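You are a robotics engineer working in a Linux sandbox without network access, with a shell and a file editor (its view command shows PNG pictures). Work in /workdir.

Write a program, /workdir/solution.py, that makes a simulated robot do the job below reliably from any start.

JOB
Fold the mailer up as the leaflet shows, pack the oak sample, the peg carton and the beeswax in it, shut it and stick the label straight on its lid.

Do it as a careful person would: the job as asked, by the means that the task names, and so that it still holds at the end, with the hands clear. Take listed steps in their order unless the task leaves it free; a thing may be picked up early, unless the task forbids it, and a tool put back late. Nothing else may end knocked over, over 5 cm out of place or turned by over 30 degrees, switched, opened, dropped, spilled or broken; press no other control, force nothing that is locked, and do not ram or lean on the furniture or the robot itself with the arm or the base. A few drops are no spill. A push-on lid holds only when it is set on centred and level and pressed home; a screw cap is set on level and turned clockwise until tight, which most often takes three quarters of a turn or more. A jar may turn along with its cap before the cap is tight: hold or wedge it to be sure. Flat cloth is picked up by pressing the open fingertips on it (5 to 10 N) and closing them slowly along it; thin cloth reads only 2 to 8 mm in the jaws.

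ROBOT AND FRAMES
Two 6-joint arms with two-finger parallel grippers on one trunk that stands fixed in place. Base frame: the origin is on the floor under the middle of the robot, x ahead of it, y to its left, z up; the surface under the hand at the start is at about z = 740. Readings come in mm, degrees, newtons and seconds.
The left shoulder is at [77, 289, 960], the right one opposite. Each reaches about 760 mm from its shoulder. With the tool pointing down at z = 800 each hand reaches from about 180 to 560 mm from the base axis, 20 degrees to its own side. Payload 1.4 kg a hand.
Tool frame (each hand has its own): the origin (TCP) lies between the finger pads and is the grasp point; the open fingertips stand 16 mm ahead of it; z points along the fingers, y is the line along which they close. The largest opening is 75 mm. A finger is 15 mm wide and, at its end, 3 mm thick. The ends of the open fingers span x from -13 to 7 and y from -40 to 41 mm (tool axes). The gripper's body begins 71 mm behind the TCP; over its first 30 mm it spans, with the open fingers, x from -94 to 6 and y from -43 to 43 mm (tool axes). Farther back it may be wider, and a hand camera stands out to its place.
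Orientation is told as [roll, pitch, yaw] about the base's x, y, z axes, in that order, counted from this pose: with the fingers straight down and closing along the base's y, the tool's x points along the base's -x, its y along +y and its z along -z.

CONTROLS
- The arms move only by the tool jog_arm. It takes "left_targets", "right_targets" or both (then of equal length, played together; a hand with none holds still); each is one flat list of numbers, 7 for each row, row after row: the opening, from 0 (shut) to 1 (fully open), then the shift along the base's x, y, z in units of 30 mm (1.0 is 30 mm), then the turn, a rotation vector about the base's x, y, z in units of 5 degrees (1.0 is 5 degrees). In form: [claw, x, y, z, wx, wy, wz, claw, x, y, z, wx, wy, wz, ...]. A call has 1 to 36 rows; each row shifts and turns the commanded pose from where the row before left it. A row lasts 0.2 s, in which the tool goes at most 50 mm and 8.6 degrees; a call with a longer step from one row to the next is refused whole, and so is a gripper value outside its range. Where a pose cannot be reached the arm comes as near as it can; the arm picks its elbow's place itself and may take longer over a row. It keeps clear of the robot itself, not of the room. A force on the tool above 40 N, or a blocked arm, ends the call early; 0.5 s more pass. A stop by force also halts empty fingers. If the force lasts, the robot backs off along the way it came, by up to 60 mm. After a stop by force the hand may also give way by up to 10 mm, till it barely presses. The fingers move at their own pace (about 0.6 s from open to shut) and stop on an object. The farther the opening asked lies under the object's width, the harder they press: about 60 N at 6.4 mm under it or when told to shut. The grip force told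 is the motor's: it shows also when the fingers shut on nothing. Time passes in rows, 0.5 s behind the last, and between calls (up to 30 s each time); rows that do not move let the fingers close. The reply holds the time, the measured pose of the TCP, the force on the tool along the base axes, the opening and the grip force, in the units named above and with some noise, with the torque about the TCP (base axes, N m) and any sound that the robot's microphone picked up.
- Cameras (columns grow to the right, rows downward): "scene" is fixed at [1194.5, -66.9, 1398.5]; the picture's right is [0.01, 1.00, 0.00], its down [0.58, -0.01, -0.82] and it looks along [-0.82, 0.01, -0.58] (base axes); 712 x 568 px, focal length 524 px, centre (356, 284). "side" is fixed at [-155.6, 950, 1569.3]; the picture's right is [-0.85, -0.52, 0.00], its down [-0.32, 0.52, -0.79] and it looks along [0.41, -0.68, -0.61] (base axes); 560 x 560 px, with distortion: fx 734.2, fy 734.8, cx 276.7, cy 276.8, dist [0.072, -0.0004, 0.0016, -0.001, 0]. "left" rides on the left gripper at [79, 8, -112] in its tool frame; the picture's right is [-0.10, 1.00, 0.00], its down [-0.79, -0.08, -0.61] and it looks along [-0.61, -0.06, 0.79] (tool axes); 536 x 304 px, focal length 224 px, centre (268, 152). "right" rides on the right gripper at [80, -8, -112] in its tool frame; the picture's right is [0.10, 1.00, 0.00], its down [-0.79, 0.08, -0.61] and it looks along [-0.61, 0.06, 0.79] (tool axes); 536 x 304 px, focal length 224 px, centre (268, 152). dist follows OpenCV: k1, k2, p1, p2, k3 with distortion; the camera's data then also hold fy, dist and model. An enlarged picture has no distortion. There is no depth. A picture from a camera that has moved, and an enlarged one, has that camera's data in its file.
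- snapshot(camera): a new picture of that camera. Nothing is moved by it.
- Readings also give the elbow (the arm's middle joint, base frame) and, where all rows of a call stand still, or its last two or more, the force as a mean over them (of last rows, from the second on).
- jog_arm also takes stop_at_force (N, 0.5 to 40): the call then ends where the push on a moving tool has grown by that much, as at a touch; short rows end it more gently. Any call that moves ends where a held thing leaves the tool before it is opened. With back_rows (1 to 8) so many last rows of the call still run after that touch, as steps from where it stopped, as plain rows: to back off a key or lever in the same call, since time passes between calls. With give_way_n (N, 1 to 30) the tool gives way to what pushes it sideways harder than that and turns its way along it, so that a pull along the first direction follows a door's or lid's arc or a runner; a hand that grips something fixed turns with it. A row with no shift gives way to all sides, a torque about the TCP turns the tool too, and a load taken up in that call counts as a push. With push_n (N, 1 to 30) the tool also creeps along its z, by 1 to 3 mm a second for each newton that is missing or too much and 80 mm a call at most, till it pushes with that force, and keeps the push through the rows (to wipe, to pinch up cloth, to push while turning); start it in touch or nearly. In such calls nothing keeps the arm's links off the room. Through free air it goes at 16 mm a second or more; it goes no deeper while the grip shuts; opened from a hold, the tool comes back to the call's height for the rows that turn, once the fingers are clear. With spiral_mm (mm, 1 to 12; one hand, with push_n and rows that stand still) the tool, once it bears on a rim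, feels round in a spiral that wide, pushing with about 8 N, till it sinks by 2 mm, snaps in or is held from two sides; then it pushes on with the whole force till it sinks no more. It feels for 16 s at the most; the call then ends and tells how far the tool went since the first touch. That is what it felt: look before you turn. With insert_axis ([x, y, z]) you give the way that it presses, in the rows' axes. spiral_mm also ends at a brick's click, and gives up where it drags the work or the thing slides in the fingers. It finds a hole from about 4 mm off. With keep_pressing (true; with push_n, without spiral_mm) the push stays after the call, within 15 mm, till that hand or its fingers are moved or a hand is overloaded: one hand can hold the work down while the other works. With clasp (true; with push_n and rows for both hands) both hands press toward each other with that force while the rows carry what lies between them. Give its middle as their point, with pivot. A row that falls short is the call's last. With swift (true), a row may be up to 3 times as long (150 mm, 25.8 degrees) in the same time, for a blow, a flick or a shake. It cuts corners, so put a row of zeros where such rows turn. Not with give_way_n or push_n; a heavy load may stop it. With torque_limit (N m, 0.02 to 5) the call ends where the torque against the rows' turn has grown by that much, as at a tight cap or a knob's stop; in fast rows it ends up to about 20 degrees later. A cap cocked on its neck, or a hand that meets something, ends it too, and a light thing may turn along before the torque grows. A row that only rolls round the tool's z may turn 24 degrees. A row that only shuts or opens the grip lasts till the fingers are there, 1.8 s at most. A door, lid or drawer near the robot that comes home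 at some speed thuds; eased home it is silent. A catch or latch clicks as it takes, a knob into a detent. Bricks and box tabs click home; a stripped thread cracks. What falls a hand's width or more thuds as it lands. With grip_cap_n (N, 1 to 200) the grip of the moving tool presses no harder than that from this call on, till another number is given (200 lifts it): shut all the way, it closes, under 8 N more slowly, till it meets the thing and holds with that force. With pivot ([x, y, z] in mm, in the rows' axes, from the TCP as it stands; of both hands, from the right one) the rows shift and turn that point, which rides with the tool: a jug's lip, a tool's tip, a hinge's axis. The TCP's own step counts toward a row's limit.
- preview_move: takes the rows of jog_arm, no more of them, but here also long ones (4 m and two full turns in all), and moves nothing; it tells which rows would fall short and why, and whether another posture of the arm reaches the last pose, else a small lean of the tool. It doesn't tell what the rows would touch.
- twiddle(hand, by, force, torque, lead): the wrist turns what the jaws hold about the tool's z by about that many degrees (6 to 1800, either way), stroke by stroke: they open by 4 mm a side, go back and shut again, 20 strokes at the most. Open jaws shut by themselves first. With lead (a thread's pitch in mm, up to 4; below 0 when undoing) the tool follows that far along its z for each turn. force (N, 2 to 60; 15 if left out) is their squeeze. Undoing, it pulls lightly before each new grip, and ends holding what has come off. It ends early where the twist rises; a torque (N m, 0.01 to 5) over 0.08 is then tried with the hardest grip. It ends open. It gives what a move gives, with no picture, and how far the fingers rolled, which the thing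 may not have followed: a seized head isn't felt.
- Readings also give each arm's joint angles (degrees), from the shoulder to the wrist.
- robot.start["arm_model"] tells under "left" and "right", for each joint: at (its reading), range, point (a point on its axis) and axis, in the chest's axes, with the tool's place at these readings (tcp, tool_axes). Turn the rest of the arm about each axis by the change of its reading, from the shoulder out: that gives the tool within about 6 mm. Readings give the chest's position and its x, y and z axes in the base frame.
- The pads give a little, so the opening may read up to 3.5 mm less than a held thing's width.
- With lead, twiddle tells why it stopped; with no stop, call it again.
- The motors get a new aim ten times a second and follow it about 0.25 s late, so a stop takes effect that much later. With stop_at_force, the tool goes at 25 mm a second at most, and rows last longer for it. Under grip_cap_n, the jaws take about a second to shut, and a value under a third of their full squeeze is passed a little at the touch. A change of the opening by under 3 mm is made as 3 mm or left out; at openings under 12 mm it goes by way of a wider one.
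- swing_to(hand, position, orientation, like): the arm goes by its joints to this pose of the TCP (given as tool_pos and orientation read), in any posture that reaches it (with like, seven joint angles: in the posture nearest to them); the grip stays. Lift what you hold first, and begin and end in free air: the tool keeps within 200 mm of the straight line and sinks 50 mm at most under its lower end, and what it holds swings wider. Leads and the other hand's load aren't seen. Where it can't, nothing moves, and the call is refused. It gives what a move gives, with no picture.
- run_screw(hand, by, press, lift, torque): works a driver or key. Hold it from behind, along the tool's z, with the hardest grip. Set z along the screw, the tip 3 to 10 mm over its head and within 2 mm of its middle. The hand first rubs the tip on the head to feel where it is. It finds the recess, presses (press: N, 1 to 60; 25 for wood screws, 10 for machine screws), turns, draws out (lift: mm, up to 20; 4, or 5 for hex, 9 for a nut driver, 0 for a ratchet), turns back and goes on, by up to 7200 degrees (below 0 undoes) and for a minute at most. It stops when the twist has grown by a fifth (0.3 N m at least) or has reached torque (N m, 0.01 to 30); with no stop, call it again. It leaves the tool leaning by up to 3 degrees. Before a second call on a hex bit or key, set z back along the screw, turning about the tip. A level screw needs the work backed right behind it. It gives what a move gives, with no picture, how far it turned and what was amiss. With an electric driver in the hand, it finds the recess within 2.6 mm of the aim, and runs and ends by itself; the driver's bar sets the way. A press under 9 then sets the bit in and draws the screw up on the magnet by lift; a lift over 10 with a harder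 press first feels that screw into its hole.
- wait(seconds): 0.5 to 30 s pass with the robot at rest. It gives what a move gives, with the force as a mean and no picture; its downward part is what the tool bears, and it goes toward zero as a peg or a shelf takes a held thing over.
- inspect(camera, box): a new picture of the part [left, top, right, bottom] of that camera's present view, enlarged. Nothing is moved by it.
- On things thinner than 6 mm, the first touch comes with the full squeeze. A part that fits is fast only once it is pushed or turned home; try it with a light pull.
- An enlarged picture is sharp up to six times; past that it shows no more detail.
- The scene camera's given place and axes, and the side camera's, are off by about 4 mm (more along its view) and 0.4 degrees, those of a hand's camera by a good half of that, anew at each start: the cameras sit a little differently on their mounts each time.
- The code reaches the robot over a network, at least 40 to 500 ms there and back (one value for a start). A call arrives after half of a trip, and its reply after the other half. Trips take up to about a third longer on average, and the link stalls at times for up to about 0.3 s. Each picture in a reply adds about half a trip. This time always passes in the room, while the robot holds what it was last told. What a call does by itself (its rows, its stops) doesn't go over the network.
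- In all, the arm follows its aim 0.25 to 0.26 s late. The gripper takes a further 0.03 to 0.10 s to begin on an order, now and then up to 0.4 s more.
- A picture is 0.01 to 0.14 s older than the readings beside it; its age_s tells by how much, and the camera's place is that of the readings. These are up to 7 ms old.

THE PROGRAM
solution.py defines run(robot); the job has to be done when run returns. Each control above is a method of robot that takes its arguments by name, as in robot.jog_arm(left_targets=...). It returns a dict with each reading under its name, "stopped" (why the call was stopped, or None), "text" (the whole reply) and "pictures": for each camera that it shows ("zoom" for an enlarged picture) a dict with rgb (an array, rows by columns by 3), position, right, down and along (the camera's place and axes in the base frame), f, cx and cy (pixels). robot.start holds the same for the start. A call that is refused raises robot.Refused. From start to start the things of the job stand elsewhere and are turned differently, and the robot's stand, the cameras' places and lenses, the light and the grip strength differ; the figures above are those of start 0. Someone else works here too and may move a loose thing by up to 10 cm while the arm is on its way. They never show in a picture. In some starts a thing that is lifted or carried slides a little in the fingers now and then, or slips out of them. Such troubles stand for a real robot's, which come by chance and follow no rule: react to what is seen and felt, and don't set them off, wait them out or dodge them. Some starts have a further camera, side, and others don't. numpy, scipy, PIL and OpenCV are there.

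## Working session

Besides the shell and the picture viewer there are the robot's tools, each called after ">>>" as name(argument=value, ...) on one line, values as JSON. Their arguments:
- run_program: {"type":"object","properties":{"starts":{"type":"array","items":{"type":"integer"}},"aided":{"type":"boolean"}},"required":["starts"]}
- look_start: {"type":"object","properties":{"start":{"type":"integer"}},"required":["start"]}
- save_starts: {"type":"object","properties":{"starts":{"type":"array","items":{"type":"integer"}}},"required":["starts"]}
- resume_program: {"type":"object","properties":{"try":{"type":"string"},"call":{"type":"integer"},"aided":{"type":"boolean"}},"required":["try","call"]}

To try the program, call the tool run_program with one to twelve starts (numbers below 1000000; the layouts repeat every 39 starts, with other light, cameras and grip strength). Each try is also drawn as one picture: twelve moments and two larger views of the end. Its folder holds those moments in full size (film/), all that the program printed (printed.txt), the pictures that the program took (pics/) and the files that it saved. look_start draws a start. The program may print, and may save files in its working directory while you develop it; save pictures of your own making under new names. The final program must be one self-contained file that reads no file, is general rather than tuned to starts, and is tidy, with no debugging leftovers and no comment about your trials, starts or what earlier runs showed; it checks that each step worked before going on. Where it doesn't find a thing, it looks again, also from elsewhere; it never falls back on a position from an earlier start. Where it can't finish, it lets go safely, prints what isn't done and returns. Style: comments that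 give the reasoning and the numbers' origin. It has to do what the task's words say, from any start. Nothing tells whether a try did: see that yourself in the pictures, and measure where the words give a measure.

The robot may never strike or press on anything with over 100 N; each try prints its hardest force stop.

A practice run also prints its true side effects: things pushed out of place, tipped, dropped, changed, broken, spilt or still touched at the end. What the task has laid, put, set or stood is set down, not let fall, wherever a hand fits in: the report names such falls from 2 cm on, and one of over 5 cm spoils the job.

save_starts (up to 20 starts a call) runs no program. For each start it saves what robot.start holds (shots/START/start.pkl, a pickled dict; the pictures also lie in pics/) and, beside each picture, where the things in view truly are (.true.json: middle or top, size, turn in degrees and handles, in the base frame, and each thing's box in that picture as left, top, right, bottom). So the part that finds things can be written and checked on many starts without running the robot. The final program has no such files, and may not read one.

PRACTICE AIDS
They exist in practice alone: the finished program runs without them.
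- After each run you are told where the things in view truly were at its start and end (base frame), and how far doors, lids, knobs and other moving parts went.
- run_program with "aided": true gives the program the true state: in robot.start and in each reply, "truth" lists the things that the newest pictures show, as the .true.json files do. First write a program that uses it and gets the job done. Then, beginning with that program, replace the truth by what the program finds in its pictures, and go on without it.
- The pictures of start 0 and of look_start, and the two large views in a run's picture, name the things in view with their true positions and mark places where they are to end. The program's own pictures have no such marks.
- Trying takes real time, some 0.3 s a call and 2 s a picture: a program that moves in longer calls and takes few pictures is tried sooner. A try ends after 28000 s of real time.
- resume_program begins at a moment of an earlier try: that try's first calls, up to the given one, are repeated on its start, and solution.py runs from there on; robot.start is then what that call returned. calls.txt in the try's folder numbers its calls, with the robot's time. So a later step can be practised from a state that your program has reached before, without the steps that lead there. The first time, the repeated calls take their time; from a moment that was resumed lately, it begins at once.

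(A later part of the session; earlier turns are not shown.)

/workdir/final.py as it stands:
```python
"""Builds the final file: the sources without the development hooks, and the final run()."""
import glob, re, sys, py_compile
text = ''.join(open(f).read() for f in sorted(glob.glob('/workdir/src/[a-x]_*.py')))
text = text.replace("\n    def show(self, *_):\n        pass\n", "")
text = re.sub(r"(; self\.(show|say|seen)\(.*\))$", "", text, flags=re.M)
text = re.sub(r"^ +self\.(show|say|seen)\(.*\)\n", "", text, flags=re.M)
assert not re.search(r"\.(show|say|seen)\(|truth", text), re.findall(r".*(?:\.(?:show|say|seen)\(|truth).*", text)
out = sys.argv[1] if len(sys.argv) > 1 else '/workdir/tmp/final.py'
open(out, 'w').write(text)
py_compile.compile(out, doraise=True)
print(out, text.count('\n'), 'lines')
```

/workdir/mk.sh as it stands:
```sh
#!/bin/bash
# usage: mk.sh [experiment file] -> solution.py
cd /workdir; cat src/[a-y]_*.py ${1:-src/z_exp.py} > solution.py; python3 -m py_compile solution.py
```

```bash
cd /workdir; export OMP_NUM_THREADS=1; ./mk.sh && V=9 timeout 400 python3 fake.py 9 | cut -c1-160 | grep -E "TROUBLE|END|Err|FAIL"; python3 final.py /workdir/solution.py; cp solution.py bak/solution_086.py; cp -r src bak/src_086; diff solution.py bak/solution_083.py; grep -nE "open\(|pickle|truth|import " solution.py; awk 'length>120' solution.py | wc -l; ls runs | grep -E "start(20[3-9]|21[01]|261|351|432)$"
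```

```text
END 573 1015.0000000000003 cpu 38 wall 38 MB 472 < 
/workdir/solution.py 2966 lines
1895d1894
<         self.require(np.linalg.norm(self.lag(hand)) < 10, "something is in the hand's way")
2616c2615
<         """Holds the label's edges against the box's. The parked cameras see the lid too flat for that."""
---
>         """Seeks the label on the lid, and holds its edges against the box's."""
2621,2624c2620,2621
<         self.stand_by("left")
<         shows = self.look_at_label()
<         self.stand_by("right")
<         self.require(shows and abs(label.place - flat(spot[:3, 3])) < 50, "the label is not on the lid")
---
>         views = self.toned([self.view(hand) for hand in HANDS])
>         self.require(self.spot(label, views, 50), "the label is not on the lid")
2757c2754
<         tried = sorted((np.array([x, y, yaw]) for x in (310, 340, 370, 400, 455) for y in range(-150, 151, 50)
---
>         tried = sorted((np.array([x, y, yaw]) for x in (340, 370, 400, 455) for y in range(-150, 151, 50)
2761c2758
<             for lie in tried[:4]), key=lambda result: result.fun)
---
>             for lie in tried[:3]), key=lambda result: result.fun)
2917c2914
<             if next(tries) and self.cost([step.what], self.lie()) > 0.5:
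---
>             if next(tries) and self.cost([step.what], self.lie()) > 0.8:
14:import itertools
15:import re
16:from collections import Counter, namedtuple
17:from contextlib import suppress
18:from functools import partial
20:import cv2
21:import numpy as np
22:from scipy.optimize import minimize
23:from scipy.sparse.csgraph import dijkstra
24:from scipy.spatial import KDTree
25:from scipy.spatial.distance import cdist
26:from scipy.spatial.transform import Rotation
2374:    def reopen(self, hand):
2395:            self.reopen(hand)
0
```

>>> run_program(starts=[203,204,205,206,207,208,209,210,211,261,351,432], aided=false)

```text
start 203: the program ran to its end; ended at 1100 s after 668 calls; force stops 0; side effects: none; picture: runs/086_start203/film.png
truly, at the start (base frame, mm): mailer middle [326.0, 70.0, 741.0], turned -84.0 degrees; oak sample middle [426.0, 302.0, 748.0], turned 86.0 degrees; mailer inside top [330.0, 70.0, 743.0], turned -84.0 degrees; peg carton middle [569.0, 365.0, 748.0], turned 141.0 degrees; beeswax middle [396.0, 436.0, 748.0], turned 162.0 degrees; label middle [351.0, -332.0, 815.0], turned -105.0 degrees; mailer right front ear middle [247.0, -56.0, 741.0], turned to -0.0 degrees (shut 90.0, open 0.0); mailer front wall middle [233.0, 59.0, 741.0], turned to 0.0 degrees (shut 90.0, open 0.0); mailer right outer wall middle [340.0, -57.0, 741.0], turned to -0.0 degrees (shut 90.0, open 0.0); mailer right wall top middle [344.0, -95.0, 741.0], turned to 0.0 degrees (shut 90.0, open 0.0); mailer left wall top middle [307.0, 235.0, 741.0], turned to 0.0 degrees (shut 90.0, open 0.0); mailer left inner wall middle [303.0, 272.0, 741.0], turned to 0.0 degrees (shut 90.0, open 0.0); mailer right inner wall middle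 [349.0, -132.0, 741.0], turned to 0.0 degrees (shut 90.0, open 0.0); mailer left outer wall middle [311.0, 197.0, 741.0], turned to -0.0 degrees (shut 90.0, open 0.0); mailer right back ear middle [430.0, -35.0, 741.0], turned to 0.0 degrees (shut 90.0, open 0.0); mailer left back ear middle [404.0, 196.0, 741.0], turned to 0.0 degrees (shut 90.0, open 0.0)
truly, at the end (base frame, mm): label middle [378.0, -28.0, 810.0], turned -92.0 degrees; label feeder middle [383.0, -341.0, 777.0], turned -105.0 degrees; mailer right wall top middle [384.0, -97.0, 810.0], turned to 93.2 degrees (shut 90.0, open 0.0); mailer left wall top middle [390.0, 83.0, 810.0], turned to 93.1 degrees (shut 90.0, open 0.0); mailer right outer wall middle [384.0, -100.0, 776.0], turned to 89.6 degrees (shut 90.0, open 0.0); mailer left outer wall middle [390.0, 87.0, 776.0], turned to 89.6 degrees (shut 90.0, open 0.0); mailer right inner wall middle [384.0, -93.0, 776.0], turned to 86.2 degrees (shut 90.0, open 0.0); mailer left lid wing middle [391.0, 73.0, 783.0], turned to 94.2 degrees (shut 90.0, open 0.0); mailer lid middle [387.0, -7.0, 808.0], turned to 91.1 degrees (shut 90.0, open 0.0); mailer front wall middle [327.0, -5.0, 776.0], turned to 89.3 degrees (shut 90.0, open 0.0); mailer tuck flap middle [330.0, -5.0, 775.0], turned to 88.5 degrees (shut 90.0, open 0.0); mailer leaflet middle [759.0, 365.0, 873.0], turned -90.0 degrees
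truly, parts that move: mailer right front ear turns from 90 (shut) to 0 (open) degrees: -0 at the start, -0 to 172 on the way, 90.4 at the end; mailer front wall turns from 90 (shut) to 0 (open) degrees: 0 at the start, -0.9 to 92.3 on the way, 89.3 at the end; mailer right outer wall turns from 90 (shut) to 0 (open) degrees: -0 at the start, -2.7 to 90.4 on the way, 89.6 at the end; mailer right wall top turns from 90 (shut) to 0 (open) degrees: 0 at the start, -0.6 to 98.2 on the way, 93.2 at the end; mailer left wall top turns from 90 (shut) to 0 (open) degrees: 0 at the start, -0.8 to 98.3 on the way, 93.1 at the end; mailer left inner wall turns from 90 (shut) to 0 (open) degrees: 0 at the start, -0.5 to 103.7 on the way, 86.3 at the end; mailer right inner wall turns from 90 (shut) to 0 (open) degrees: 0 at the start, -0.3 to 106.6 on the way, 86.2 at the end; mailer left outer wall turns from 90 (shut) to 0 (open) degrees: -0 at the start, -3.8 to 90.4 on the way, 89.6 at the end
Trying to pack the beeswax: stopped in row 14 (left hand): the held thing left the tool; the commanded pose is now the measured one
The mailer is folded, packed, shut and labelled.

start 204: the program ran to its end; ended at 1375 s after 739 calls; force stops 0; side effects: none; picture: runs/086_start204/film.png
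truly, at the start (base frame, mm): mailer middle [403.0, 6.0, 741.0], turned -109.0 degrees; oak sample middle [360.0, 247.0, 748.0], turned 64.0 degrees; mailer inside top [407.0, 5.0, 743.0], turned -109.0 degrees; peg carton middle [572.0, 336.0, 748.0], turned 71.0 degrees; beeswax middle [589.0, 137.0, 748.0], turned -68.0 degrees; label middle [500.0, -325.0, 815.0], turned -85.0 degrees; mailer left front ear middle [353.0, 146.0, 741.0], turned to -0.0 degrees (shut 90.0, open 0.0); mailer left wall top middle [456.0, 163.0, 741.0], turned to 0.0 degrees (shut 90.0, open 0.0); mailer left outer wall middle [444.0, 127.0, 741.0], turned to -0.0 degrees (shut 90.0, open 0.0); mailer left inner wall middle [468.0, 198.0, 741.0], turned to 0.0 degrees (shut 90.0, open 0.0); mailer right front ear middle [279.0, -75.0, 741.0], turned to -0.0 degrees (shut 90.0, open 0.0); mailer front wall middle [315.0, 36.0, 741.0], turned to 0.0 degrees (shut 90.0, open 0.0); mailer right outer wall middle [362.0, -115.0, 741.0], turned to -0.0 degrees (shut 90.0, open 0.0); mailer right wall top middle [350.0, -151.0, 741.0], turned to 0.0 degrees (shut 90.0, open 0.0); mailer right inner wall middle [338.0, -186.0, 741.0], turned to 0.0 degrees (shut 90.0, open 0.0); mailer left back ear middle [528.0, 87.0, 741.0], turned to 0.0 degrees (shut 90.0, open 0.0)
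truly, at the end (base frame, mm): label middle [397.0, -19.0, 810.0], turned -94.0 degrees; label feeder middle [533.0, -322.0, 777.0], turned -85.0 degrees; mailer right wall top middle [393.0, -91.0, 810.0], turned to 93.2 degrees (shut 90.0, open 0.0); mailer left wall top middle [407.0, 89.0, 810.0], turned to 93.1 degrees (shut 90.0, open 0.0); mailer right outer wall middle [393.0, -94.0, 776.0], turned to 89.6 degrees (shut 90.0, open 0.0); mailer left outer wall middle [407.0, 93.0, 776.0], turned to 89.6 degrees (shut 90.0, open 0.0); mailer right inner wall middle [393.0, -87.0, 776.0], turned to 86.2 degrees (shut 90.0, open 0.0); mailer left inner wall middle [407.0, 85.0, 776.0], turned to 86.3 degrees (shut 90.0, open 0.0); mailer left lid wing middle [407.0, 79.0, 783.0], turned to 94.5 degrees (shut 90.0, open 0.0); mailer front wall middle [341.0, 4.0, 776.0], turned to 89.3 degrees (shut 90.0, open 0.0); mailer lid middle [400.0, -1.0, 808.0], turned to 91.2 degrees (shut 90.0, open 0.0); mailer back wall middle [458.0, -5.0, 776.0], turned to 91.1 degrees (shut 90.0, open 0.0); mailer leaflet middle [784.0, 358.0, 873.0], turned -93.0 degrees
truly, parts that move: mailer left front ear turns from 90 (shut) to 0 (open) degrees: -0 at the start, -0 to 172 on the way, 89.5 at the end; mailer left wall top turns from 90 (shut) to 0 (open) degrees: 0 at the start, -1 to 98.3 on the way, 93.1 at the end; mailer left outer wall turns from 90 (shut) to 0 (open) degrees: -0 at the start, -4.6 to 90.4 on the way, 89.6 at the end; mailer left inner wall turns from 90 (shut) to 0 (open) degrees: 0 at the start, -0.7 to 106.2 on the way, 86.3 at the end; mailer right front ear turns from 90 (shut) to 0 (open) degrees: -0 at the start, -0 to 172 on the way, 89.5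 at the end; mailer front wall turns from 90 (shut) to 0 (open) degrees: 0 at the start, -1.5 to 92.3 on the way, 89.3 at the end; mailer right outer wall turns from 90 (shut) to 0 (open) degrees: -0 at the start, -5.4 to 90.4 on the way, 89.6 at the end; mailer right wall top turns from 90 (shut) to 0 (open) degrees: 0 at the start, -1.5 to 98 on the way, 93.2 at the end
The mailer is folded, packed, shut and labelled.

start 205: the program ran to its end; ended at 1121 s after 657 calls; force stops 1, the hardest at 40 N; side effects: none; picture: runs/086_start205/film.png
truly, at the start (base frame, mm): mailer middle [374.0, -68.0, 741.0], turned -106.0 degrees; oak sample middle [582.0, 151.0, 748.0], turned -108.0 degrees; mailer inside top [378.0, -69.0, 743.0], turned -106.0 degrees; peg carton middle [432.0, 296.0, 748.0], turned -166.0 degrees; beeswax middle [310.0, 185.0, 748.0], turned 161.0 degrees; label middle [481.0, -500.0, 815.0], turned -68.0 degrees; mailer left inner wall middle [430.0, 128.0, 741.0], turned to 0.0 degrees (shut 90.0, open 0.0); mailer left wall top middle [420.0, 92.0, 741.0], turned to 0.0 degrees (shut 90.0, open 0.0); mailer left front ear middle [318.0, 70.0, 741.0], turned to -0.0 degrees (shut 90.0, open 0.0); mailer left outer wall middle [410.0, 56.0, 741.0], turned to -0.0 degrees (shut 90.0, open 0.0); mailer right front ear middle [254.0, -154.0, 741.0], turned to -0.0 degrees (shut 90.0, open 0.0); mailer right outer wall middle [339.0, -191.0, 741.0], turned to -0.0 degrees (shut 90.0, open 0.0); mailer right wall top middle [329.0, -227.0, 741.0], turned to 0.0 degrees (shut 90.0, open 0.0); mailer right inner wall middle [319.0, -263.0, 741.0], turned to 0.0 degrees (shut 90.0, open 0.0); mailer front wall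 middle [285.0, -42.0, 741.0], turned to 0.0 degrees (shut 90.0, open 0.0); mailer right back ear middle [431.0, -205.0, 741.0], turned to 0.0 degrees (shut 90.0, open 0.0)
truly, at the end (base frame, mm): label middle [399.0, -26.0, 810.0], turned 88.0 degrees; label feeder middle [511.0, -487.0, 777.0], turned -68.0 degrees; mailer left wall top middle [397.0, 86.0, 810.0], turned to 93.1 degrees (shut 90.0, open 0.0); mailer right wall top middle [393.0, -95.0, 810.0], turned to 93.2 degrees (shut 90.0, open 0.0); mailer left outer wall middle [397.0, 89.0, 776.0], turned to 89.6 degrees (shut 90.0, open 0.0); mailer right outer wall middle [393.0, -98.0, 776.0], turned to 89.6 degrees (shut 90.0, open 0.0); mailer left inner wall middle [397.0, 82.0, 776.0], turned to 86.3 degrees (shut 90.0, open 0.0); mailer right inner wall middle [393.0, -91.0, 776.0], turned to 86.2 degrees (shut 90.0, open 0.0); mailer left lid wing middle [398.0, 75.0, 783.0], turned to 94.3 degrees (shut 90.0, open 0.0); mailer lid middle [396.0, -5.0, 808.0], turned to 91.4 degrees (shut 90.0, open 0.0); mailer front wall middle [336.0, -3.0, 776.0], turned to 89.4 degrees (shut 90.0, open 0.0); mailer back wall middle [454.0, -6.0, 776.0], turned to 90.7 degrees (shut 90.0, open 0.0)
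truly, parts that move: mailer left inner wall turns from 90 (shut) to 0 (open) degrees: 0 at the start, -0.7 to 103.6 on the way, 86.3 at the end; mailer left wall top turns from 90 (shut) to 0 (open) degrees: 0 at the start, -1.1 to 98.1 on the way, 93.1 at the end; mailer left front ear turns from 90 (shut) to 0 (open) degrees: -0 at the start, -0 to 172 on the way, 89.5 at the end; mailer left outer wall turns from 90 (shut) to 0 (open) degrees: -0 at the start, -4.4 to 90.4 on the way, 89.6 at the end; mailer right front ear turns from 90 (shut) to 0 (open) degrees: -0 at the start, -0 to 172 on the way, 89.5 at the end; mailer right outer wall turns from 90 (shut) to 0 (open) degrees: -0 at the start, -2.6 to 90.4 on the way, 89.6 at the end; mailer right wall top turns from 90 (shut) to 0 (open) degrees: 0 at the start, -0.6 to 98.1 on the way, 93.2 at the end; mailer right inner wall turns from 90 (shut) to 0 (open) degrees: 0 at the start, -0.3 to 103.7 on the way, 86.2 at the end
The mailer is folded, packed, shut and labelled.

start 206: the program ran to its end; ended at 1402 s after 672 calls; force stops 0; side effects: none; picture: runs/086_start206/film.png
truly, at the start (base frame, mm): mailer middle [263.0, 101.0, 741.0], turned -96.0 degrees; oak sample middle [515.0, 300.0, 748.0], turned -84.0 degrees; mailer inside top [267.0, 100.0, 743.0], turned -96.0 degrees; peg carton middle [315.0, 410.0, 748.0], turned 17.0 degrees; beeswax middle [427.0, 307.0, 748.0], turned -133.0 degrees; label middle [419.0, -313.0, 815.0], turned -119.0 degrees; mailer right outer wall middle [249.0, -26.0, 741.0], turned to -0.0 degrees (shut 90.0, open 0.0); mailer right back ear middle [342.0, -24.0, 741.0], turned to 0.0 degrees (shut 90.0, open 0.0);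 mailer right wall top middle [245.0, -64.0, 741.0], turned to 0.0 degrees (shut 90.0, open 0.0); mailer left inner wall middle [284.0, 303.0, 741.0], turned to 0.0 degrees (shut 90.0, open 0.0); mailer back wall middle [356.0, 91.0, 741.0], turned to -0.0 degrees (shut 90.0, open 0.0); mailer right front ear middle [159.0, -5.0, 741.0], turned to -0.0 degrees (shut 90.0, open 0.0); mailer right inner wall middle [241.0, -101.0, 741.0], turned to 0.0 degrees (shut 90.0, open 0.0); mailer front wall middle [170.0, 111.0, 741.0], turned to -0.0 degrees (shut 90.0, open 0.0); mailer left wall top middle [280.0, 266.0, 741.0], turned to 0.0 degrees (shut 90.0, open 0.0); mailer left back ear middle [366.0, 207.0, 741.0], turned to 0.0 degrees (shut 90.0, open 0.0)
truly, at the end (base frame, mm): label middle [395.0, -25.0, 810.0], turned -98.0 degrees; label feeder middle [448.0, -329.0, 777.0], turned -119.0 degrees; mailer right wall top middle [386.0, -92.0, 810.0], turned to 93.7 degrees (shut 90.0, open 0.0); mailer left wall top middle [410.0, 87.0, 810.0], turned to 93.0 degrees (shut 90.0, open 0.0); mailer right outer wall middle [386.0, -95.0, 776.0], turned to 89.6 degrees (shut 90.0, open 0.0); mailer right inner wall middle [387.0, -88.0, 776.0], turned to 85.7 degrees (shut 90.0, open 0.0); mailer left outer wall middle [410.0, 90.0, 776.0], turned to 89.6 degrees (shut 90.0, open 0.0); mailer right lid wing middle [389.0, -81.0, 783.0], turned to 96.4 degrees (shut 90.0, open 0.0); mailer left inner wall middle [409.0, 83.0, 776.0], turned to 86.4 degrees (shut 90.0, open 0.0); mailer front wall middle [339.0, 5.0, 776.0], turned to 89.3 degrees (shut 90.0, open 0.0); mailer lid middle [398.0, -3.0, 808.0], turned to 91.2 degrees (shut 90.0, open 0.0); mailer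 leaflet middle [693.0, 309.0, 873.0], turned -84.0 degrees; mailer back wall middle [456.0, -10.0, 776.0], turned to 91.1 degrees (shut 90.0, open 0.0)
truly, parts that move: mailer right outer wall turns from 90 (shut) to 0 (open) degrees: -0 at the start, -6 to 90.4 on the way, 89.6 at the end; mailer right back ear turns from 90 (shut) to 0 (open) degrees: 0 at the start, 0 to 172 on the way, 89.5 at the end; mailer right wall top turns from 90 (shut) to 0 (open) degrees: 0 at the start, -0.7 to 98 on the way, 93.7 at the end; mailer left inner wall turns from 90 (shut) to 0 (open) degrees: 0 at the start, -0.8 to 103.1 on the way, 86.4 at the end; mailer back wall turns from 90 (shut) to 0 (open) degrees: -0 at the start, -0.4 to 92.3 on the way, 91.1 at the end; mailer right front ear turns from 90 (shut) to 0 (open) degrees: -0 at the start, -0 to 172 on the way, 89.5 at the end; mailer right inner wall turns from 90 (shut) to 0 (open) degrees: 0 at the start, -0.4 to 104.5 on the way, 85.7 at the end; mailer front wall turns from 90 (shut) to 0 (open) degrees: -0 at the start, -1.1 to 92.3 on the way, 89.3 at the end
The mailer is folded, packed, shut and labelled.

start 207: the program ran to its end; ended at 1075 s after 656 calls; force stops 1, the hardest at 40 N; side effects: none; picture: runs/086_start207/film.png
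truly, at the start (base frame, mm): mailer middle [261.0, -35.0, 741.0], turned -93.0 degrees; oak sample middle [339.0, 271.0, 748.0], turned 152.0 degrees; mailer inside top [265.0, -35.0, 743.0], turned -93.0 degrees; peg carton middle [481.0, 137.0, 748.0], turned 4.0 degrees; beeswax middle [463.0, 258.0, 748.0], turned 60.0 degrees; label middle [379.0, -460.0, 815.0], turned -84.0 degrees; mailer right back ear middle [346.0, -157.0, 741.0], turned to 0.0 degrees (shut 90.0, open 0.0); mailer back wall middle [355.0, -41.0, 741.0], turned to -0.0 degrees (shut 90.0, open 0.0); mailer right outer wall middle [254.0, -163.0, 741.0], turned to -0.0 degrees (shut 90.0, open 0.0); mailer right wall top middle [251.0, -201.0, 741.0], turned to 0.0 degrees (shut 90.0, open 0.0); mailer right lid wing middle [440.0, -153.0, 741.0], turned to 0.0 degrees (shut 90.0, open 0.0); mailer right inner wall middle [249.0, -238.0, 741.0], turned to 0.0 degrees (shut 90.0, open 0.0); mailer lid middle [446.0, -46.0, 741.0], turned to -0.0 degrees (shut 90.0, open 0.0); mailer right front ear middle [162.0, -146.0, 741.0], turned to -0.0 degrees (shut 90.0, open 0.0); mailer front wall middle [168.0, -30.0, 741.0], turned to 0.0 degrees (shut 90.0, open 0.0); mailer left back ear middle [360.0, 76.0, 741.0], turned to 0.0 degrees (shut 90.0, open 0.0)
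truly, at the end (base frame, mm): mailer middle [391.0, 1.0, 741.0], turned -91.0 degrees; label middle [393.0, -19.0, 810.0], turned -91.0 degrees; label feeder middle [412.0, -457.0, 777.0], turned -84.0 degrees; mailer right wall top middle [389.0, -90.0, 810.0], turned to 93.0 degrees (shut 90.0, open 0.0); mailer left wall top middle [393.0, 91.0, 810.0], turned to 93.1 degrees (shut 90.0, open 0.0); mailer right outer wall middle [389.0, -93.0, 776.0], turned to 89.6 degrees (shut 90.0, open 0.0); mailer left outer wall middle [393.0, 94.0, 776.0], turned to 89.6 degrees (shut 90.0, open 0.0); mailer right inner wall middle [389.0, -86.0, 776.0], turned to 86.4 degrees (shut 90.0, open 0.0); mailer left lid wing middle [394.0, 81.0, 783.0], turned to 93.3 degrees (shut 90.0, open 0.0); mailer leaflet middle [654.0, 252.0, 873.0], turned -93.0 degrees; mailer lid middle [391.0, 1.0, 808.0], turned to 91.1 degrees (shut 90.0, open 0.0); mailer front wall middle [332.0, 2.0, 776.0], turned to 89.3 degrees (shut 90.0, open 0.0); mailer back wall middle [450.0, -1.0, 776.0], turned to 91.1 degrees (shut 90.0, open 0.0)
truly, parts that move: mailer right back ear turns from 90 (shut) to 0 (open) degrees: 0 at the start, 0 to 172 on the way, 89.5 at the end; mailer back wall turns from 90 (shut) to 0 (open) degrees: -0 at the start, -0.2 to 92.3 on the way, 91.1 at the end; mailer right outer wall turns from 90 (shut) to 0 (open) degrees: -0 at the start, -4 to 90.4 on the way, 89.6 at the end; mailer right wall top turns from 90 (shut) to 0 (open) degrees: 0 at the start, -0.8 to 98.1 on the way, 93 at the end; mailer right lid wing turns from 90 (shut) to 0 (open) degrees: 0 at the start, 0 to 172 on the way, 92.6 at the end; mailer right inner wall turns from 90 (shut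) to 0 (open) degrees: 0 at the start, -0.5 to 103.2 on the way, 86.4 at the end; mailer lid turns from 90 (shut) to 0 (open) degrees: -0 at the start, -63.3 to 91.2 on the way, 91.1 at the end; mailer right front ear turns from 90 (shut) to 0 (open) degrees: -0 at the start, -0 to 172 on the way, 89.5 at the end
The mailer is folded, packed, shut and labelled.

start 208: the program ran to its end; ended at 1074 s after 641 calls; force stops 0; side effects: none; picture: runs/086_start208/film.png
truly, at the start (base frame, mm): mailer middle [428.0, -89.0, 741.0], turned -120.0 degrees; oak sample middle [493.0, 318.0, 748.0], turned 53.0 degrees; mailer inside top [432.0, -91.0, 743.0], turned -120.0 degrees; peg carton middle [447.0, 157.0, 748.0], turned -123.0 degrees; beeswax middle [322.0, 268.0, 748.0], turned 103.0 degrees; label middle [386.0, -508.0, 815.0], turned -81.0 degrees; mailer right outer wall middle [364.0, -200.0, 741.0], turned to -0.0 degrees (shut 90.0, open 0.0); mailer right wall top middle [345.0, -232.0, 741.0], turned to 0.0 degrees (shut 90.0, open 0.0); mailer right front ear middle [290.0, -143.0, 741.0], turned to -0.0 degrees (shut 90.0, open 0.0); mailer right inner wall middle [326.0, -265.0, 741.0], turned to 0.0 degrees (shut 90.0, open 0.0); mailer right back ear middle [449.0, -236.0, 741.0], turned to 0.0 degrees (shut 90.0, open 0.0); mailer front wall middle [348.0, -42.0, 741.0], turned to 0.0 degrees (shut 90.0, open 0.0); mailer back wall middle [509.0, -136.0, 741.0], turned to -0.0 degrees (shut 90.0, open 0.0); mailer left front ear middle [407.0, 58.0, 741.0], turned to -0.0 degrees (shut 90.0, open 0.0); mailer right lid wing middle [534.0, -275.0, 741.0], turned to 0.0 degrees (shut 90.0, open 0.0); mailer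 lid middle [588.0, -182.0, 741.0], turned to -0.0 degrees (shut 90.0, open 0.0)
truly, at the end (base frame, mm): label middle [393.0, -27.0, 810.0], turned 89.0 degrees; label feeder middle [418.0, -503.0, 777.0], turned -81.0 degrees; mailer right wall top middle [390.0, -96.0, 810.0], turned to 93.1 degrees (shut 90.0, open 0.0); mailer left wall top middle [396.0, 84.0, 810.0], turned to 93.1 degrees (shut 90.0, open 0.0); mailer right outer wall middle [390.0, -99.0, 776.0], turned to 89.6 degrees (shut 90.0, open 0.0); mailer left outer wall middle [396.0, 88.0, 776.0], turned to 89.6 degrees (shut 90.0, open 0.0); mailer right inner wall middle [390.0, -92.0, 776.0], turned to 86.3 degrees (shut 90.0, open 0.0); mailer left inner wall middle [396.0, 81.0, 776.0], turned to 86.3 degrees (shut 90.0, open 0.0); mailer lid middle [394.0, -6.0, 808.0], turned to 91.4 degrees (shut 90.0, open 0.0); mailer front wall middle [334.0, -4.0, 776.0], turned to 89.4 degrees (shut 90.0, open 0.0); mailer back wall middle [452.0, -8.0, 776.0], turned to 90.7 degrees (shut 90.0, open 0.0)
truly, parts that move: mailer right outer wall turns from 90 (shut) to 0 (open) degrees: -0 at the start, -2.4 to 90.4 on the way, 89.6 at the end; mailer right wall top turns from 90 (shut) to 0 (open) degrees: 0 at the start, -0.9 to 97.6 on the way, 93.1 at the end; mailer right front ear turns from 90 (shut) to 0 (open) degrees: -0 at the start, -0 to 172 on the way, 89.6 at the end; mailer right inner wall turns from 90 (shut) to 0 (open) degrees: 0 at the start, -0.7 to 109.1 on the way, 86.3 at the end; mailer right back ear turns from 90 (shut) to 0 (open) degrees: 0 at the start, 0 to 172 on the way, 89.5 at the end; mailer front wall turns from 90 (shut) to 0 (open) degrees: 0 at the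 start, -1.9 to 92.3 on the way, 89.4 at the end; mailer back wall turns from 90 (shut) to 0 (open) degrees: -0 at the start, -0.1 to 92.3 on the way, 90.7 at the end; mailer left front ear turns from 90 (shut) to 0 (open) degrees: -0 at the start, -0 to 172 on the way, 89.5 at the end
The mailer is folded, packed, shut and labelled.

start 209: the program ran to its end; ended at 1298 s after 636 calls; force stops 0; side effects: none; picture: runs/086_start209/film.png
truly, at the start (base frame, mm): mailer middle [433.0, 96.0, 741.0], turned -151.0 degrees; oak sample middle [646.0, 362.0, 748.0], turned 124.0 degrees; mailer inside top [435.0, 92.0, 743.0], turned -151.0 degrees; peg carton middle [445.0, 480.0, 748.0], turned 18.0 degrees; beeswax middle [354.0, 279.0, 748.0], turned 148.0 degrees; label middle [488.0, -312.0, 815.0], turned -98.0 degrees; mailer right inner wall middle [256.0, -3.0, 741.0], turned to -0.0 degrees (shut 90.0, open 0.0); mailer right wall top middle [288.0, 15.0, 741.0], turned to -0.0 degrees (shut 90.0, open 0.0); mailer right outer wall middle [321.0, 34.0, 741.0], turned to -0.0 degrees (shut 90.0, open 0.0); mailer right back ear middle [376.0, -41.0, 741.0], turned to 0.0 degrees (shut 90.0, open 0.0); mailer right lid wing middle [429.0, -119.0, 741.0], turned to 0.0 degrees (shut 90.0, open 0.0); mailer right front ear middle [287.0, 120.0, 741.0], turned to -0.0 degrees (shut 90.0, open 0.0); mailer front wall middle [388.0, 177.0, 741.0], turned to 0.0 degrees (shut 90.0, open 0.0); mailer back wall middle [479.0, 14.0, 741.0], turned to -0.0 degrees (shut 90.0, open 0.0); mailer lid middle [523.0, -66.0, 741.0], turned to -0.0 degrees (shut 90.0, open 0.0); mailer left front ear middle [491.0, 233.0, 741.0], turned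 to -0.0 degrees (shut 90.0, open 0.0)
truly, at the end (base frame, mm): label middle [394.0, -18.0, 810.0], turned -91.0 degrees; label feeder middle [521.0, -317.0, 777.0], turned -98.0 degrees; mailer right wall top middle [392.0, -87.0, 810.0], turned to 93.0 degrees (shut 90.0, open 0.0); mailer left wall top middle [396.0, 93.0, 810.0], turned to 93.2 degrees (shut 90.0, open 0.0); mailer right outer wall middle [392.0, -91.0, 776.0], turned to 89.6 degrees (shut 90.0, open 0.0); mailer left outer wall middle [396.0, 96.0, 776.0], turned to 89.6 degrees (shut 90.0, open 0.0); mailer right inner wall middle [392.0, -84.0, 776.0], turned to 86.4 degrees (shut 90.0, open 0.0); mailer left lid wing middle [397.0, 83.0, 783.0], turned to 94.2 degrees (shut 90.0, open 0.0); mailer lid middle [394.0, 3.0, 808.0], turned to 91.1 degrees (shut 90.0, open 0.0); mailer front wall middle [334.0, 4.0, 776.0], turned to 89.3 degrees (shut 90.0, open 0.0)
truly, parts that move: mailer right inner wall turns from 90 (shut) to 0 (open) degrees: -0 at the start, -0.3 to 108.7 on the way, 86.4 at the end; mailer right wall top turns from 90 (shut) to 0 (open) degrees: -0 at the start, -0.7 to 94.1 on the way, 93 at the end; mailer right outer wall turns from 90 (shut) to 0 (open) degrees: -0 at the start, -3.4 to 90.4 on the way, 89.6 at the end; mailer right back ear turns from 90 (shut) to 0 (open) degrees: 0 at the start, 0 to 172 on the way, 89.6 at the end; mailer right lid wing turns from 90 (shut) to 0 (open) degrees: 0 at the start, 0 to 172 on the way, 94 at the end; mailer right front ear turns from 90 (shut) to 0 (open) degrees: -0 at the start, -0 to 172 on the way, 89.5 at the end; mailer front wall turns from 90 (shut) to 0 (open) degrees: 0 at the start, -0.8 to 92.3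 on the way, 89.3 at the end; mailer back wall turns from 90 (shut) to 0 (open) degrees: -0 at the start, -0.2 to 92.3 on the way, 91.1 at the end
The mailer is folded, packed, shut and labelled.

start 210: the program ran to its end; ended at 1249 s after 649 calls; force stops 0; side effects: none; picture: runs/086_start210/film.png
truly, at the start (base frame, mm): mailer middle [338.0, -95.0, 741.0], turned -109.0 degrees; oak sample middle [497.0, 258.0, 748.0], turned -14.0 degrees; mailer inside top [342.0, -97.0, 743.0], turned -109.0 degrees; peg carton middle [363.0, 281.0, 748.0], turned 0.0 degrees; beeswax middle [386.0, 187.0, 748.0], turned -5.0 degrees; label middle [460.0, -405.0, 815.0], turned -112.0 degrees; mailer front wall middle [250.0, -65.0, 741.0], turned to 0.0 degrees (shut 90.0, open 0.0); mailer right outer wall middle [296.0, -216.0, 741.0], turned to -0.0 degrees (shut 90.0, open 0.0); mailer back wall middle [427.0, -126.0, 741.0], turned to -0.0 degrees (shut 90.0, open 0.0); mailer right front ear middle [213.0, -175.0, 741.0], turned to -0.0 degrees (shut 90.0, open 0.0); mailer right back ear middle [387.0, -235.0, 741.0], turned to 0.0 degrees (shut 90.0, open 0.0); mailer right wall top middle [284.0, -252.0, 741.0], turned to 0.0 degrees (shut 90.0, open 0.0); mailer left outer wall middle [380.0, 26.0, 741.0], turned to -0.0 degrees (shut 90.0, open 0.0); mailer left front ear middle [289.0, 45.0, 741.0], turned to -0.0 degrees (shut 90.0, open 0.0); mailer left back ear middle [463.0, -16.0, 741.0], turned to 0.0 degrees (shut 90.0, open 0.0); mailer right inner wall middle [272.0, -287.0, 741.0], turned to 0.0 degrees (shut 90.0, open 0.0)
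truly, at the end (base frame, mm): label middle [385.0, -21.0, 810.0], turned -91.0 degrees; label feeder middle [490.0, -417.0, 777.0], turned -112.0 degrees; mailer left wall top middle [389.0, 86.0, 810.0], turned to 93.0 degrees (shut 90.0, open 0.0); mailer right wall top middle [386.0, -94.0, 810.0], turned to 93.1 degrees (shut 90.0, open 0.0); mailer left outer wall middle [389.0, 89.0, 776.0], turned to 89.6 degrees (shut 90.0, open 0.0); mailer right outer wall middle [385.0, -98.0, 776.0], turned to 89.6 degrees (shut 90.0, open 0.0); mailer left inner wall middle [389.0, 82.0, 776.0], turned to 86.4 degrees (shut 90.0, open 0.0); mailer right inner wall middle [386.0, -90.0, 776.0], turned to 86.3 degrees (shut 90.0, open 0.0); mailer left lid wing middle [390.0, 76.0, 783.0], turned to 94.2 degrees (shut 90.0, open 0.0); mailer right lid wing middle [387.0, -84.0, 783.0], turned to 94.5 degrees (shut 90.0, open 0.0); mailer lid middle [388.0, -4.0, 808.0], turned to 91.1 degrees (shut 90.0, open 0.0); mailer front wall middle [328.0, -3.0, 776.0], turned to 89.3 degrees (shut 90.0, open 0.0); mailer back wall middle [446.0, -5.0, 776.0], turned to 91.1 degrees (shut 90.0, open 0.0); mailer leaflet middle [752.0, 258.0, 873.0], turned -90.0 degrees
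truly, parts that move: mailer front wall turns from 90 (shut) to 0 (open) degrees: 0 at the start, -1.7 to 92.3 on the way, 89.3 at the end; mailer right outer wall turns from 90 (shut) to 0 (open) degrees: -0 at the start, -2.8 to 90.4 on the way, 89.6 at the end; mailer back wall turns from 90 (shut) to 0 (open) degrees: -0 at the start, -0.1 to 92.3 on the way, 91.1 at the end; mailer right front ear turns from 90 (shut) to 0 (open) degrees: -0 at the start, -0 to 172 on the way, 89.5 at the end; mailer right back ear turns from 90 (shut) to 0 (open) degrees: 0 at the start, 0 to 172 on the way, 89.5 at the end; mailer right wall top turns from 90 (shut) to 0 (open) degrees: 0 at the start, -0.4 to 98.2 on the way, 93.1 at the end; mailer left outer wall turns from 90 (shut) to 0 (open) degrees: -0 at the start, -5.4 to 90.4 on the way, 89.6 at the end; mailer left front ear turns from 90 (shut) to 0 (open) degrees: -0 at the start, -0 to 172 on the way, 89.5 at the end
Trying to make room: stopped in row 5 (left hand): the held thing left the tool; the commanded pose is now the measured one
The mailer is folded, packed, shut and labelled.

start 211: the program ran to its end; ended at 1121 s after 702 calls; force stops 0; side effects: none; picture: runs/086_start211/film.png
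truly, at the start (base frame, mm): mailer middle [424.0, -99.0, 741.0], turned -89.0 degrees; oak sample middle [545.0, 312.0, 748.0], turned -171.0 degrees; mailer inside top [428.0, -99.0, 743.0], turned -89.0 degrees; peg carton middle [301.0, 313.0, 748.0], turned -142.0 degrees; beeswax middle [489.0, 189.0, 748.0], turned -122.0 degrees; label middle [284.0, -401.0, 815.0], turned -88.0 degrees; mailer front wall middle [331.0, -101.0, 741.0], turned to 0.0 degrees (shut 90.0, open 0.0); mailer right front ear middle [335.0, -217.0, 741.0], turned to -0.0 degrees (shut 90.0, open 0.0); mailer left inner wall middle [420.0, 104.0, 741.0], turned to 0.0 degrees (shut 90.0, open 0.0); mailer left front ear middle [330.0, 16.0, 741.0], turned to -0.0 degrees (shut 90.0, open 0.0); mailer right outer wall middle [427.0, -227.0, 741.0], turned to -0.0 degrees (shut 90.0, open 0.0); mailer left wall top middle [421.0, 67.0, 741.0], turned to 0.0 degrees (shut 90.0, open 0.0); mailer left outer wall middle [422.0, 29.0, 741.0], turned to -0.0 degrees (shut 90.0, open 0.0); mailer right wall top middle [428.0, -265.0, 741.0], turned to 0.0 degrees (shut 90.0, open 0.0); mailer right inner wall middle [429.0, -302.0, 741.0], turned to 0.0 degrees (shut 90.0, open 0.0); mailer back wall middle [518.0, -97.0, 741.0], turned to -0.0 degrees (shut 90.0, open 0.0)
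truly, at the end (base frame, mm): label middle [392.0, -32.0, 810.0], turned -91.0 degrees; label feeder middle [317.0, -400.0, 777.0], turned -88.0 degrees; mailer right wall top middle [392.0, -98.0, 810.0], turned to 93.0 degrees (shut 90.0, open 0.0); mailer left wall top middle [396.0, 82.0, 810.0], turned to 93.1 degrees (shut 90.0, open 0.0); mailer right outer wall middle [392.0, -101.0, 776.0], turned to 89.6 degrees (shut 90.0, open 0.0); mailer left outer wall middle [396.0, 86.0, 776.0], turned to 89.6 degrees (shut 90.0, open 0.0); mailer right inner wall middle [392.0, -94.0, 776.0], turned to 86.4 degrees (shut 90.0, open 0.0); mailer left inner wall middle [396.0, 78.0, 776.0], turned to 86.3 degrees (shut 90.0, open 0.0); mailer left lid wing middle [397.0, 73.0, 783.0], turned to 92.5 degrees (shut 90.0, open 0.0); mailer lid middle [394.0, -8.0, 808.0], turned to 91.2 degrees (shut 90.0, open 0.0); mailer front wall middle [334.0, -7.0, 776.0], turned to 89.3 degrees (shut 90.0, open 0.0); mailer back wall middle [452.0, -9.0, 776.0], turned to 91.1 degrees (shut 90.0, open 0.0); mailer leaflet middle [741.0, 241.0, 873.0], turned -88.0 degrees
truly, parts that move: mailer front wall turns from 90 (shut) to 0 (open) degrees: 0 at the start, -0.9 to 92.3 on the way, 89.3 at the end; mailer right front ear turns from 90 (shut) to 0 (open) degrees: -0 at the start, -0 to 172 on the way, 90.4 at the end; mailer left inner wall turns from 90 (shut) to 0 (open) degrees: 0 at the start, 0 to 103 on the way, 86.3 at the end; mailer left front ear turns from 90 (shut) to 0 (open) degrees: -0 at the start, -0 to 172 on the way, 89.5 at the end; mailer right outer wall turns from 90 (shut) to 0 (open) degrees: -0 at the start, -1.7 to 90.4 on the way, 89.6 at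 the end; mailer left wall top turns from 90 (shut) to 0 (open) degrees: 0 at the start, -0.1 to 98.2 on the way, 93.1 at the end; mailer left outer wall turns from 90 (shut) to 0 (open) degrees: -0 at the start, -1.6 to 90.4 on the way, 89.6 at the end; mailer right wall top turns from 90 (shut) to 0 (open) degrees: 0 at the start, -0.1 to 98 on the way, 93 at the end
Trying to pack the peg carton: stopped in row 5 (left hand): the held thing left the tool; the commanded pose is now the measured one
The mailer is folded, packed, shut and labelled.

start 261: the program ran to its end; ended at 1213 s after 692 calls; force stops 0; side effects: none; picture: runs/086_start261/film.png
truly, at the start (base frame, mm): mailer middle [291.0, 48.0, 741.0], turned -113.0 degrees; oak sample middle [350.0, 464.0, 748.0], turned -171.0 degrees; mailer inside top [295.0, 47.0, 743.0], turned -113.0 degrees; peg carton middle [472.0, 260.0, 748.0], turned 117.0 degrees; beeswax middle [307.0, 375.0, 748.0], turned 157.0 degrees; label middle [378.0, -246.0, 815.0], turned -99.0 degrees; mailer right outer wall middle [240.0, -69.0, 741.0], turned to -0.0 degrees (shut 90.0, open 0.0); mailer back wall middle [377.0, 11.0, 741.0], turned to -0.0 degrees (shut 90.0, open 0.0); mailer right back ear middle [330.0, -95.0, 741.0], turned to 0.0 degrees (shut 90.0, open 0.0); mailer right wall top middle [225.0, -104.0, 741.0], turned to 0.0 degrees (shut 90.0, open 0.0); mailer left inner wall middle [371.0, 235.0, 741.0], turned to 0.0 degrees (shut 90.0, open 0.0); mailer front wall middle [205.0, 85.0, 741.0], turned to 0.0 degrees (shut 90.0, open 0.0); mailer right front ear middle [160.0, -22.0, 741.0], turned to -0.0 degrees (shut 90.0, open 0.0); mailer left wall top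 middle [357.0, 201.0, 741.0], turned to 0.0 degrees (shut 90.0, open 0.0); mailer left front ear middle [252.0, 192.0, 741.0], turned to -0.0 degrees (shut 90.0, open 0.0); mailer right inner wall middle [211.0, -138.0, 741.0], turned to 0.0 degrees (shut 90.0, open 0.0)
truly, at the end (base frame, mm): label middle [389.0, -18.0, 810.0], turned -91.0 degrees; label feeder middle [411.0, -251.0, 777.0], turned -99.0 degrees; mailer left wall top middle [388.0, 94.0, 810.0], turned to 93.0 degrees (shut 90.0, open 0.0); mailer right wall top middle [384.0, -86.0, 810.0], turned to 93.0 degrees (shut 90.0, open 0.0); mailer left outer wall middle [388.0, 98.0, 776.0], turned to 89.6 degrees (shut 90.0, open 0.0); mailer right outer wall middle [384.0, -89.0, 776.0], turned to 89.6 degrees (shut 90.0, open 0.0); mailer left inner wall middle [388.0, 91.0, 776.0], turned to 86.4 degrees (shut 90.0, open 0.0); mailer right inner wall middle [385.0, -82.0, 776.0], turned to 86.4 degrees (shut 90.0, open 0.0); mailer left lid wing middle [389.0, 85.0, 783.0], turned to 92.2 degrees (shut 90.0, open 0.0); mailer right lid wing middle [386.0, -76.0, 783.0], turned to 93.8 degrees (shut 90.0, open 0.0); mailer lid middle [387.0, 4.0, 808.0], turned to 91.1 degrees (shut 90.0, open 0.0); mailer leaflet middle [683.0, 304.0, 873.0], turned -98.0 degrees; mailer front wall middle [327.0, 6.0, 776.0], turned to 89.3 degrees (shut 90.0, open 0.0); mailer back wall middle [445.0, 3.0, 776.0], turned to 91.1 degrees (shut 90.0, open 0.0)
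truly, parts that move: mailer right outer wall turns from 90 (shut) to 0 (open) degrees: -0 at the start, -4.5 to 90.4 on the way, 89.6 at the end; mailer back wall turns from 90 (shut) to 0 (open) degrees: -0 at the start, -0.5 to 92.3 on the way, 91.1 at the end; mailer right back ear turns from 90 (shut) to 0 (open) degrees: 0 at the start, 0 to 172 on the way, 89.5 at the end; mailer right wall top turns from 90 (shut) to 0 (open) degrees: 0 at the start, -1.4 to 98.1 on the way, 93 at the end; mailer left inner wall turns from 90 (shut) to 0 (open) degrees: 0 at the start, -0.5 to 107.4 on the way, 86.4 at the end; mailer front wall turns from 90 (shut) to 0 (open) degrees: 0 at the start, -0.8 to 92.3 on the way, 89.3 at the end; mailer right front ear turns from 90 (shut) to 0 (open) degrees: -0 at the start, -0 to 172 on the way, 89.5 at the end; mailer left wall top turns from 90 (shut) to 0 (open) degrees: 0 at the start, -0.7 to 98.2 on the way, 93 at the end
Trying to fold the right back ear: something is in the hand's way
The mailer is folded, packed, shut and labelled.

start 351: the program ran to its end; ended at 925 s after 567 calls; force stops 1, the hardest at 40 N; side effects: none; picture: runs/086_start351/film.png
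truly, at the start (base frame, mm): mailer middle [351.0, -181.0, 741.0], turned -100.0 degrees; oak sample middle [370.0, 132.0, 748.0], turned -42.0 degrees; mailer inside top [355.0, -181.0, 743.0], turned -100.0 degrees; peg carton middle [431.0, 276.0, 748.0], turned -57.0 degrees; beeswax middle [258.0, 293.0, 748.0], turned -12.0 degrees; label middle [443.0, -487.0, 815.0], turned -50.0 degrees; mailer front wall middle [259.0, -164.0, 741.0], turned to 0.0 degrees (shut 90.0, open 0.0); mailer back wall middle [443.0, -197.0, 741.0], turned to -0.0 degrees (shut 90.0, open 0.0); mailer right outer wall middle [329.0, -307.0, 741.0], turned to -0.0 degrees (shut 90.0, open 0.0); mailer left inner wall middle [386.0, 20.0, 741.0], turned to 0.0 degrees (shut 90.0, open 0.0); mailer left outer wall middle [373.0, -54.0, 741.0], turned to -0.0 degrees (shut 90.0, open 0.0); mailer right front ear middle [240.0, -279.0, 741.0], turned to -0.0 degrees (shut 90.0, open 0.0); mailer right back ear middle [421.0, -311.0, 741.0], turned to 0.0 degrees (shut 90.0, open 0.0); mailer left wall top middle [379.0, -17.0, 741.0], turned to 0.0 degrees (shut 90.0, open 0.0); mailer left front ear middle [280.0, -50.0, 741.0], turned to -0.0 degrees (shut 90.0, open 0.0); mailer right wall top middle [322.0, -344.0, 741.0], turned to 0.0 degrees (shut 90.0, open 0.0)
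truly, at the end (base frame, mm): mailer middle [413.0, -112.0, 742.0], turned -107.0 degrees; oak sample middle [335.0, 230.0, 748.0], turned 0.0 degrees; mailer inside top [416.0, -114.0, 743.0], turned -107.0 degrees; peg carton middle [431.0, 276.0, 748.0], turned -57.0 degrees; beeswax middle [258.0, 293.0, 748.0], turned -12.0 degrees; label middle [443.0, -487.0, 815.0], turned -50.0 degrees; mailer left inner wall middle [473.0, 81.0, 742.0], turned to -0.0 degrees (shut 90.0, open 0.0); mailer right inner wall middle [352.0, -306.0, 742.0], turned to 0.0 degrees (shut 90.0, open 0.0); mailer left wall top middle [462.0, 46.0, 742.0], turned to -0.0 degrees (shut 90.0, open 0.0); mailer right wall top middle [363.0, -271.0, 742.0], turned to 0.0 degrees (shut 90.0, open 0.0); mailer left outer wall middle [451.0, 10.0, 742.0], turned to 0.0 degrees (shut 90.0, open 0.0); mailer right outer wall middle [374.0, -235.0, 742.0], turned to 0.1 degrees (shut 90.0, open 0.0); mailer left front ear middle [359.0, 26.0, 742.0], turned to 0.1 degrees (shut 90.0, open 0.0); mailer right front ear middle [290.0, -196.0, 742.0], turned to 0.1 degrees (shut 90.0, open 0.0); mailer left back ear middle [535.0, -29.0, 742.0], turned to 0.1 degrees (shut 90.0, open 0.0); mailer right back ear middle [474.0, -226.0, 768.0], turned to 90.1 degrees (shut 90.0, open 0.0)
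truly, parts that move: mailer front wall turns from 90 (shut) to 0 (open) degrees: 0 at the start, 0 to 0.5 on the way, 0.5 at the end; mailer back wall turns from 90 (shut) to 0 (open) degrees: -0 at the start, -0 to -0 on the way, 0 at the end; mailer right outer wall turns from 90 (shut) to 0 (open) degrees: -0 at the start, -0 to 0.1 on the way, 0.1 at the end; mailer left inner wall turns from 90 (shut) to 0 (open) degrees: 0 at the start, 0 to 0 on the way, -0 at the end; mailer left outer wall turns from 90 (shut) to 0 (open) degrees: -0 at the start, -0 to -0 on the way, 0 at the end; mailer right front ear turns from 90 (shut) to 0 (open) degrees: -0 at the start, -0 to 1.6 on the way, 0.1 at the end; mailer right back ear turns from 90 (shut) to 0 (open) degrees: 0 at the start, 0 to 172 on the way, 90.1 at the end; mailer left wall top turns from 90 (shut) to 0 (open) degrees: 0 at the start, -0.1 to 0 on the way, -0 at the end
Trying to fold the right front ear: the right front ear did not come up
Trying to fold the right front ear: the right front ear did not come up
Trying to fold the right front ear: the right front ear did not come up
Trying to fold the right front ear: the right front ear did not come up
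Stopped: could not fold the right front ear. Not done: fold the right front ear; fold the left front ear; fold the left back ear; crease the right flap; crease the left flap; crease the front wall; raise the walls and roll the right side; roll the left side; bring the box; pack the oak sample; pack the peg carton; pack the beeswax; raise the lid; fold the right wing; fold the left wing; crease the tuck flap; shut the lid; stick the label.

start 432: the program ran to its end; ended at 1264 s after 748 calls; force stops 1, the hardest at 40 N; side effects: none; picture: runs/086_start432/film.png
truly, at the start (base frame, mm): mailer middle [456.0, -129.0, 741.0], turned -101.0 degrees; oak sample middle [451.0, 205.0, 748.0], turned 13.0 degrees; mailer inside top [460.0, -130.0, 743.0], turned -101.0 degrees; peg carton middle [233.0, 109.0, 748.0], turned -146.0 degrees; beeswax middle [276.0, -62.0, 748.0], turned -104.0 degrees; label middle [242.0, -312.0, 815.0], turned -65.0 degrees; label feeder middle [272.0, -298.0, 777.0], turned -65.0 degrees; mailer right front ear middle [343.0, -225.0, 741.0], turned to -0.0 degrees (shut 90.0, open 0.0); mailer left front ear middle [388.0, 3.0, 741.0], turned to -0.0 degrees (shut 90.0, open 0.0); mailer front wall middle [365.0, -111.0, 741.0], turned to 0.0 degrees (shut 90.0, open 0.0); mailer right outer wall middle [431.0, -255.0, 741.0], turned to -0.0 degrees (shut 90.0, open 0.0); mailer right wall top middle [424.0, -292.0, 741.0], turned to 0.0 degrees (shut 90.0, open 0.0); mailer right inner wall middle [417.0, -328.0, 741.0], turned to 0.0 degrees (shut 90.0, open 0.0); mailer left wall top middle [488.0, 34.0, 741.0], turned to 0.0 degrees (shut 90.0, open 0.0); mailer left inner wall middle [496.0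, 70.0, 741.0], turned to 0.0 degrees (shut 90.0, open 0.0); mailer left outer wall middle [481.0, -4.0, 741.0], turned to -0.0 degrees (shut 90.0, open 0.0)
truly, at the end (base frame, mm): label middle [394.0, -24.0, 810.0], turned -91.0 degrees; label feeder middle [271.0, -298.0, 777.0], turned -65.0 degrees; mailer right wall top middle [397.0, -92.0, 810.0], turned to 93.1 degrees (shut 90.0, open 0.0); mailer left wall top middle [400.0, 89.0, 810.0], turned to 93.1 degrees (shut 90.0, open 0.0); mailer right outer wall middle [397.0, -95.0, 776.0], turned to 89.6 degrees (shut 90.0, open 0.0); mailer right inner wall middle [397.0, -88.0, 776.0], turned to 86.3 degrees (shut 90.0, open 0.0); mailer left outer wall middle [400.0, 92.0, 776.0], turned to 89.6 degrees (shut 90.0, open 0.0); mailer lid middle [399.0, -1.0, 808.0], turned to 91.1 degrees (shut 90.0, open 0.0); mailer front wall middle [339.0, 0.0, 776.0], turned to 89.3 degrees (shut 90.0, open 0.0); mailer leaflet middle [695.0, 261.0, 873.0], turned -100.0 degrees
truly, parts that move: mailer right front ear turns from 90 (shut) to 0 (open) degrees: -0 at the start, -0 to 172 on the way, 89.5 at the end; mailer left front ear turns from 90 (shut) to 0 (open) degrees: -0 at the start, -0 to 172 on the way, 89.5 at the end; mailer front wall turns from 90 (shut) to 0 (open) degrees: 0 at the start, -2.8 to 92.3 on the way, 89.3 at the end; mailer right outer wall turns from 90 (shut) to 0 (open) degrees: -0 at the start, -2.4 to 90.4 on the way, 89.6 at the end; mailer right wall top turns from 90 (shut) to 0 (open) degrees: 0 at the start, -0.3 to 98.1 on the way, 93.1 at the end; mailer right inner wall turns from 90 (shut) to 0 (open) degrees: 0 at the start, -0.1 to 101.7 on the way, 86.3 at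 the end; mailer left wall top turns from 90 (shut) to 0 (open) degrees: 0 at the start, -0.8 to 98.7 on the way, 93.1 at the end; mailer left inner wall turns from 90 (shut) to 0 (open) degrees: 0 at the start, -0.7 to 103.1 on the way, 86.3 at the end
The mailer is folded, packed, shut and labelled.
```

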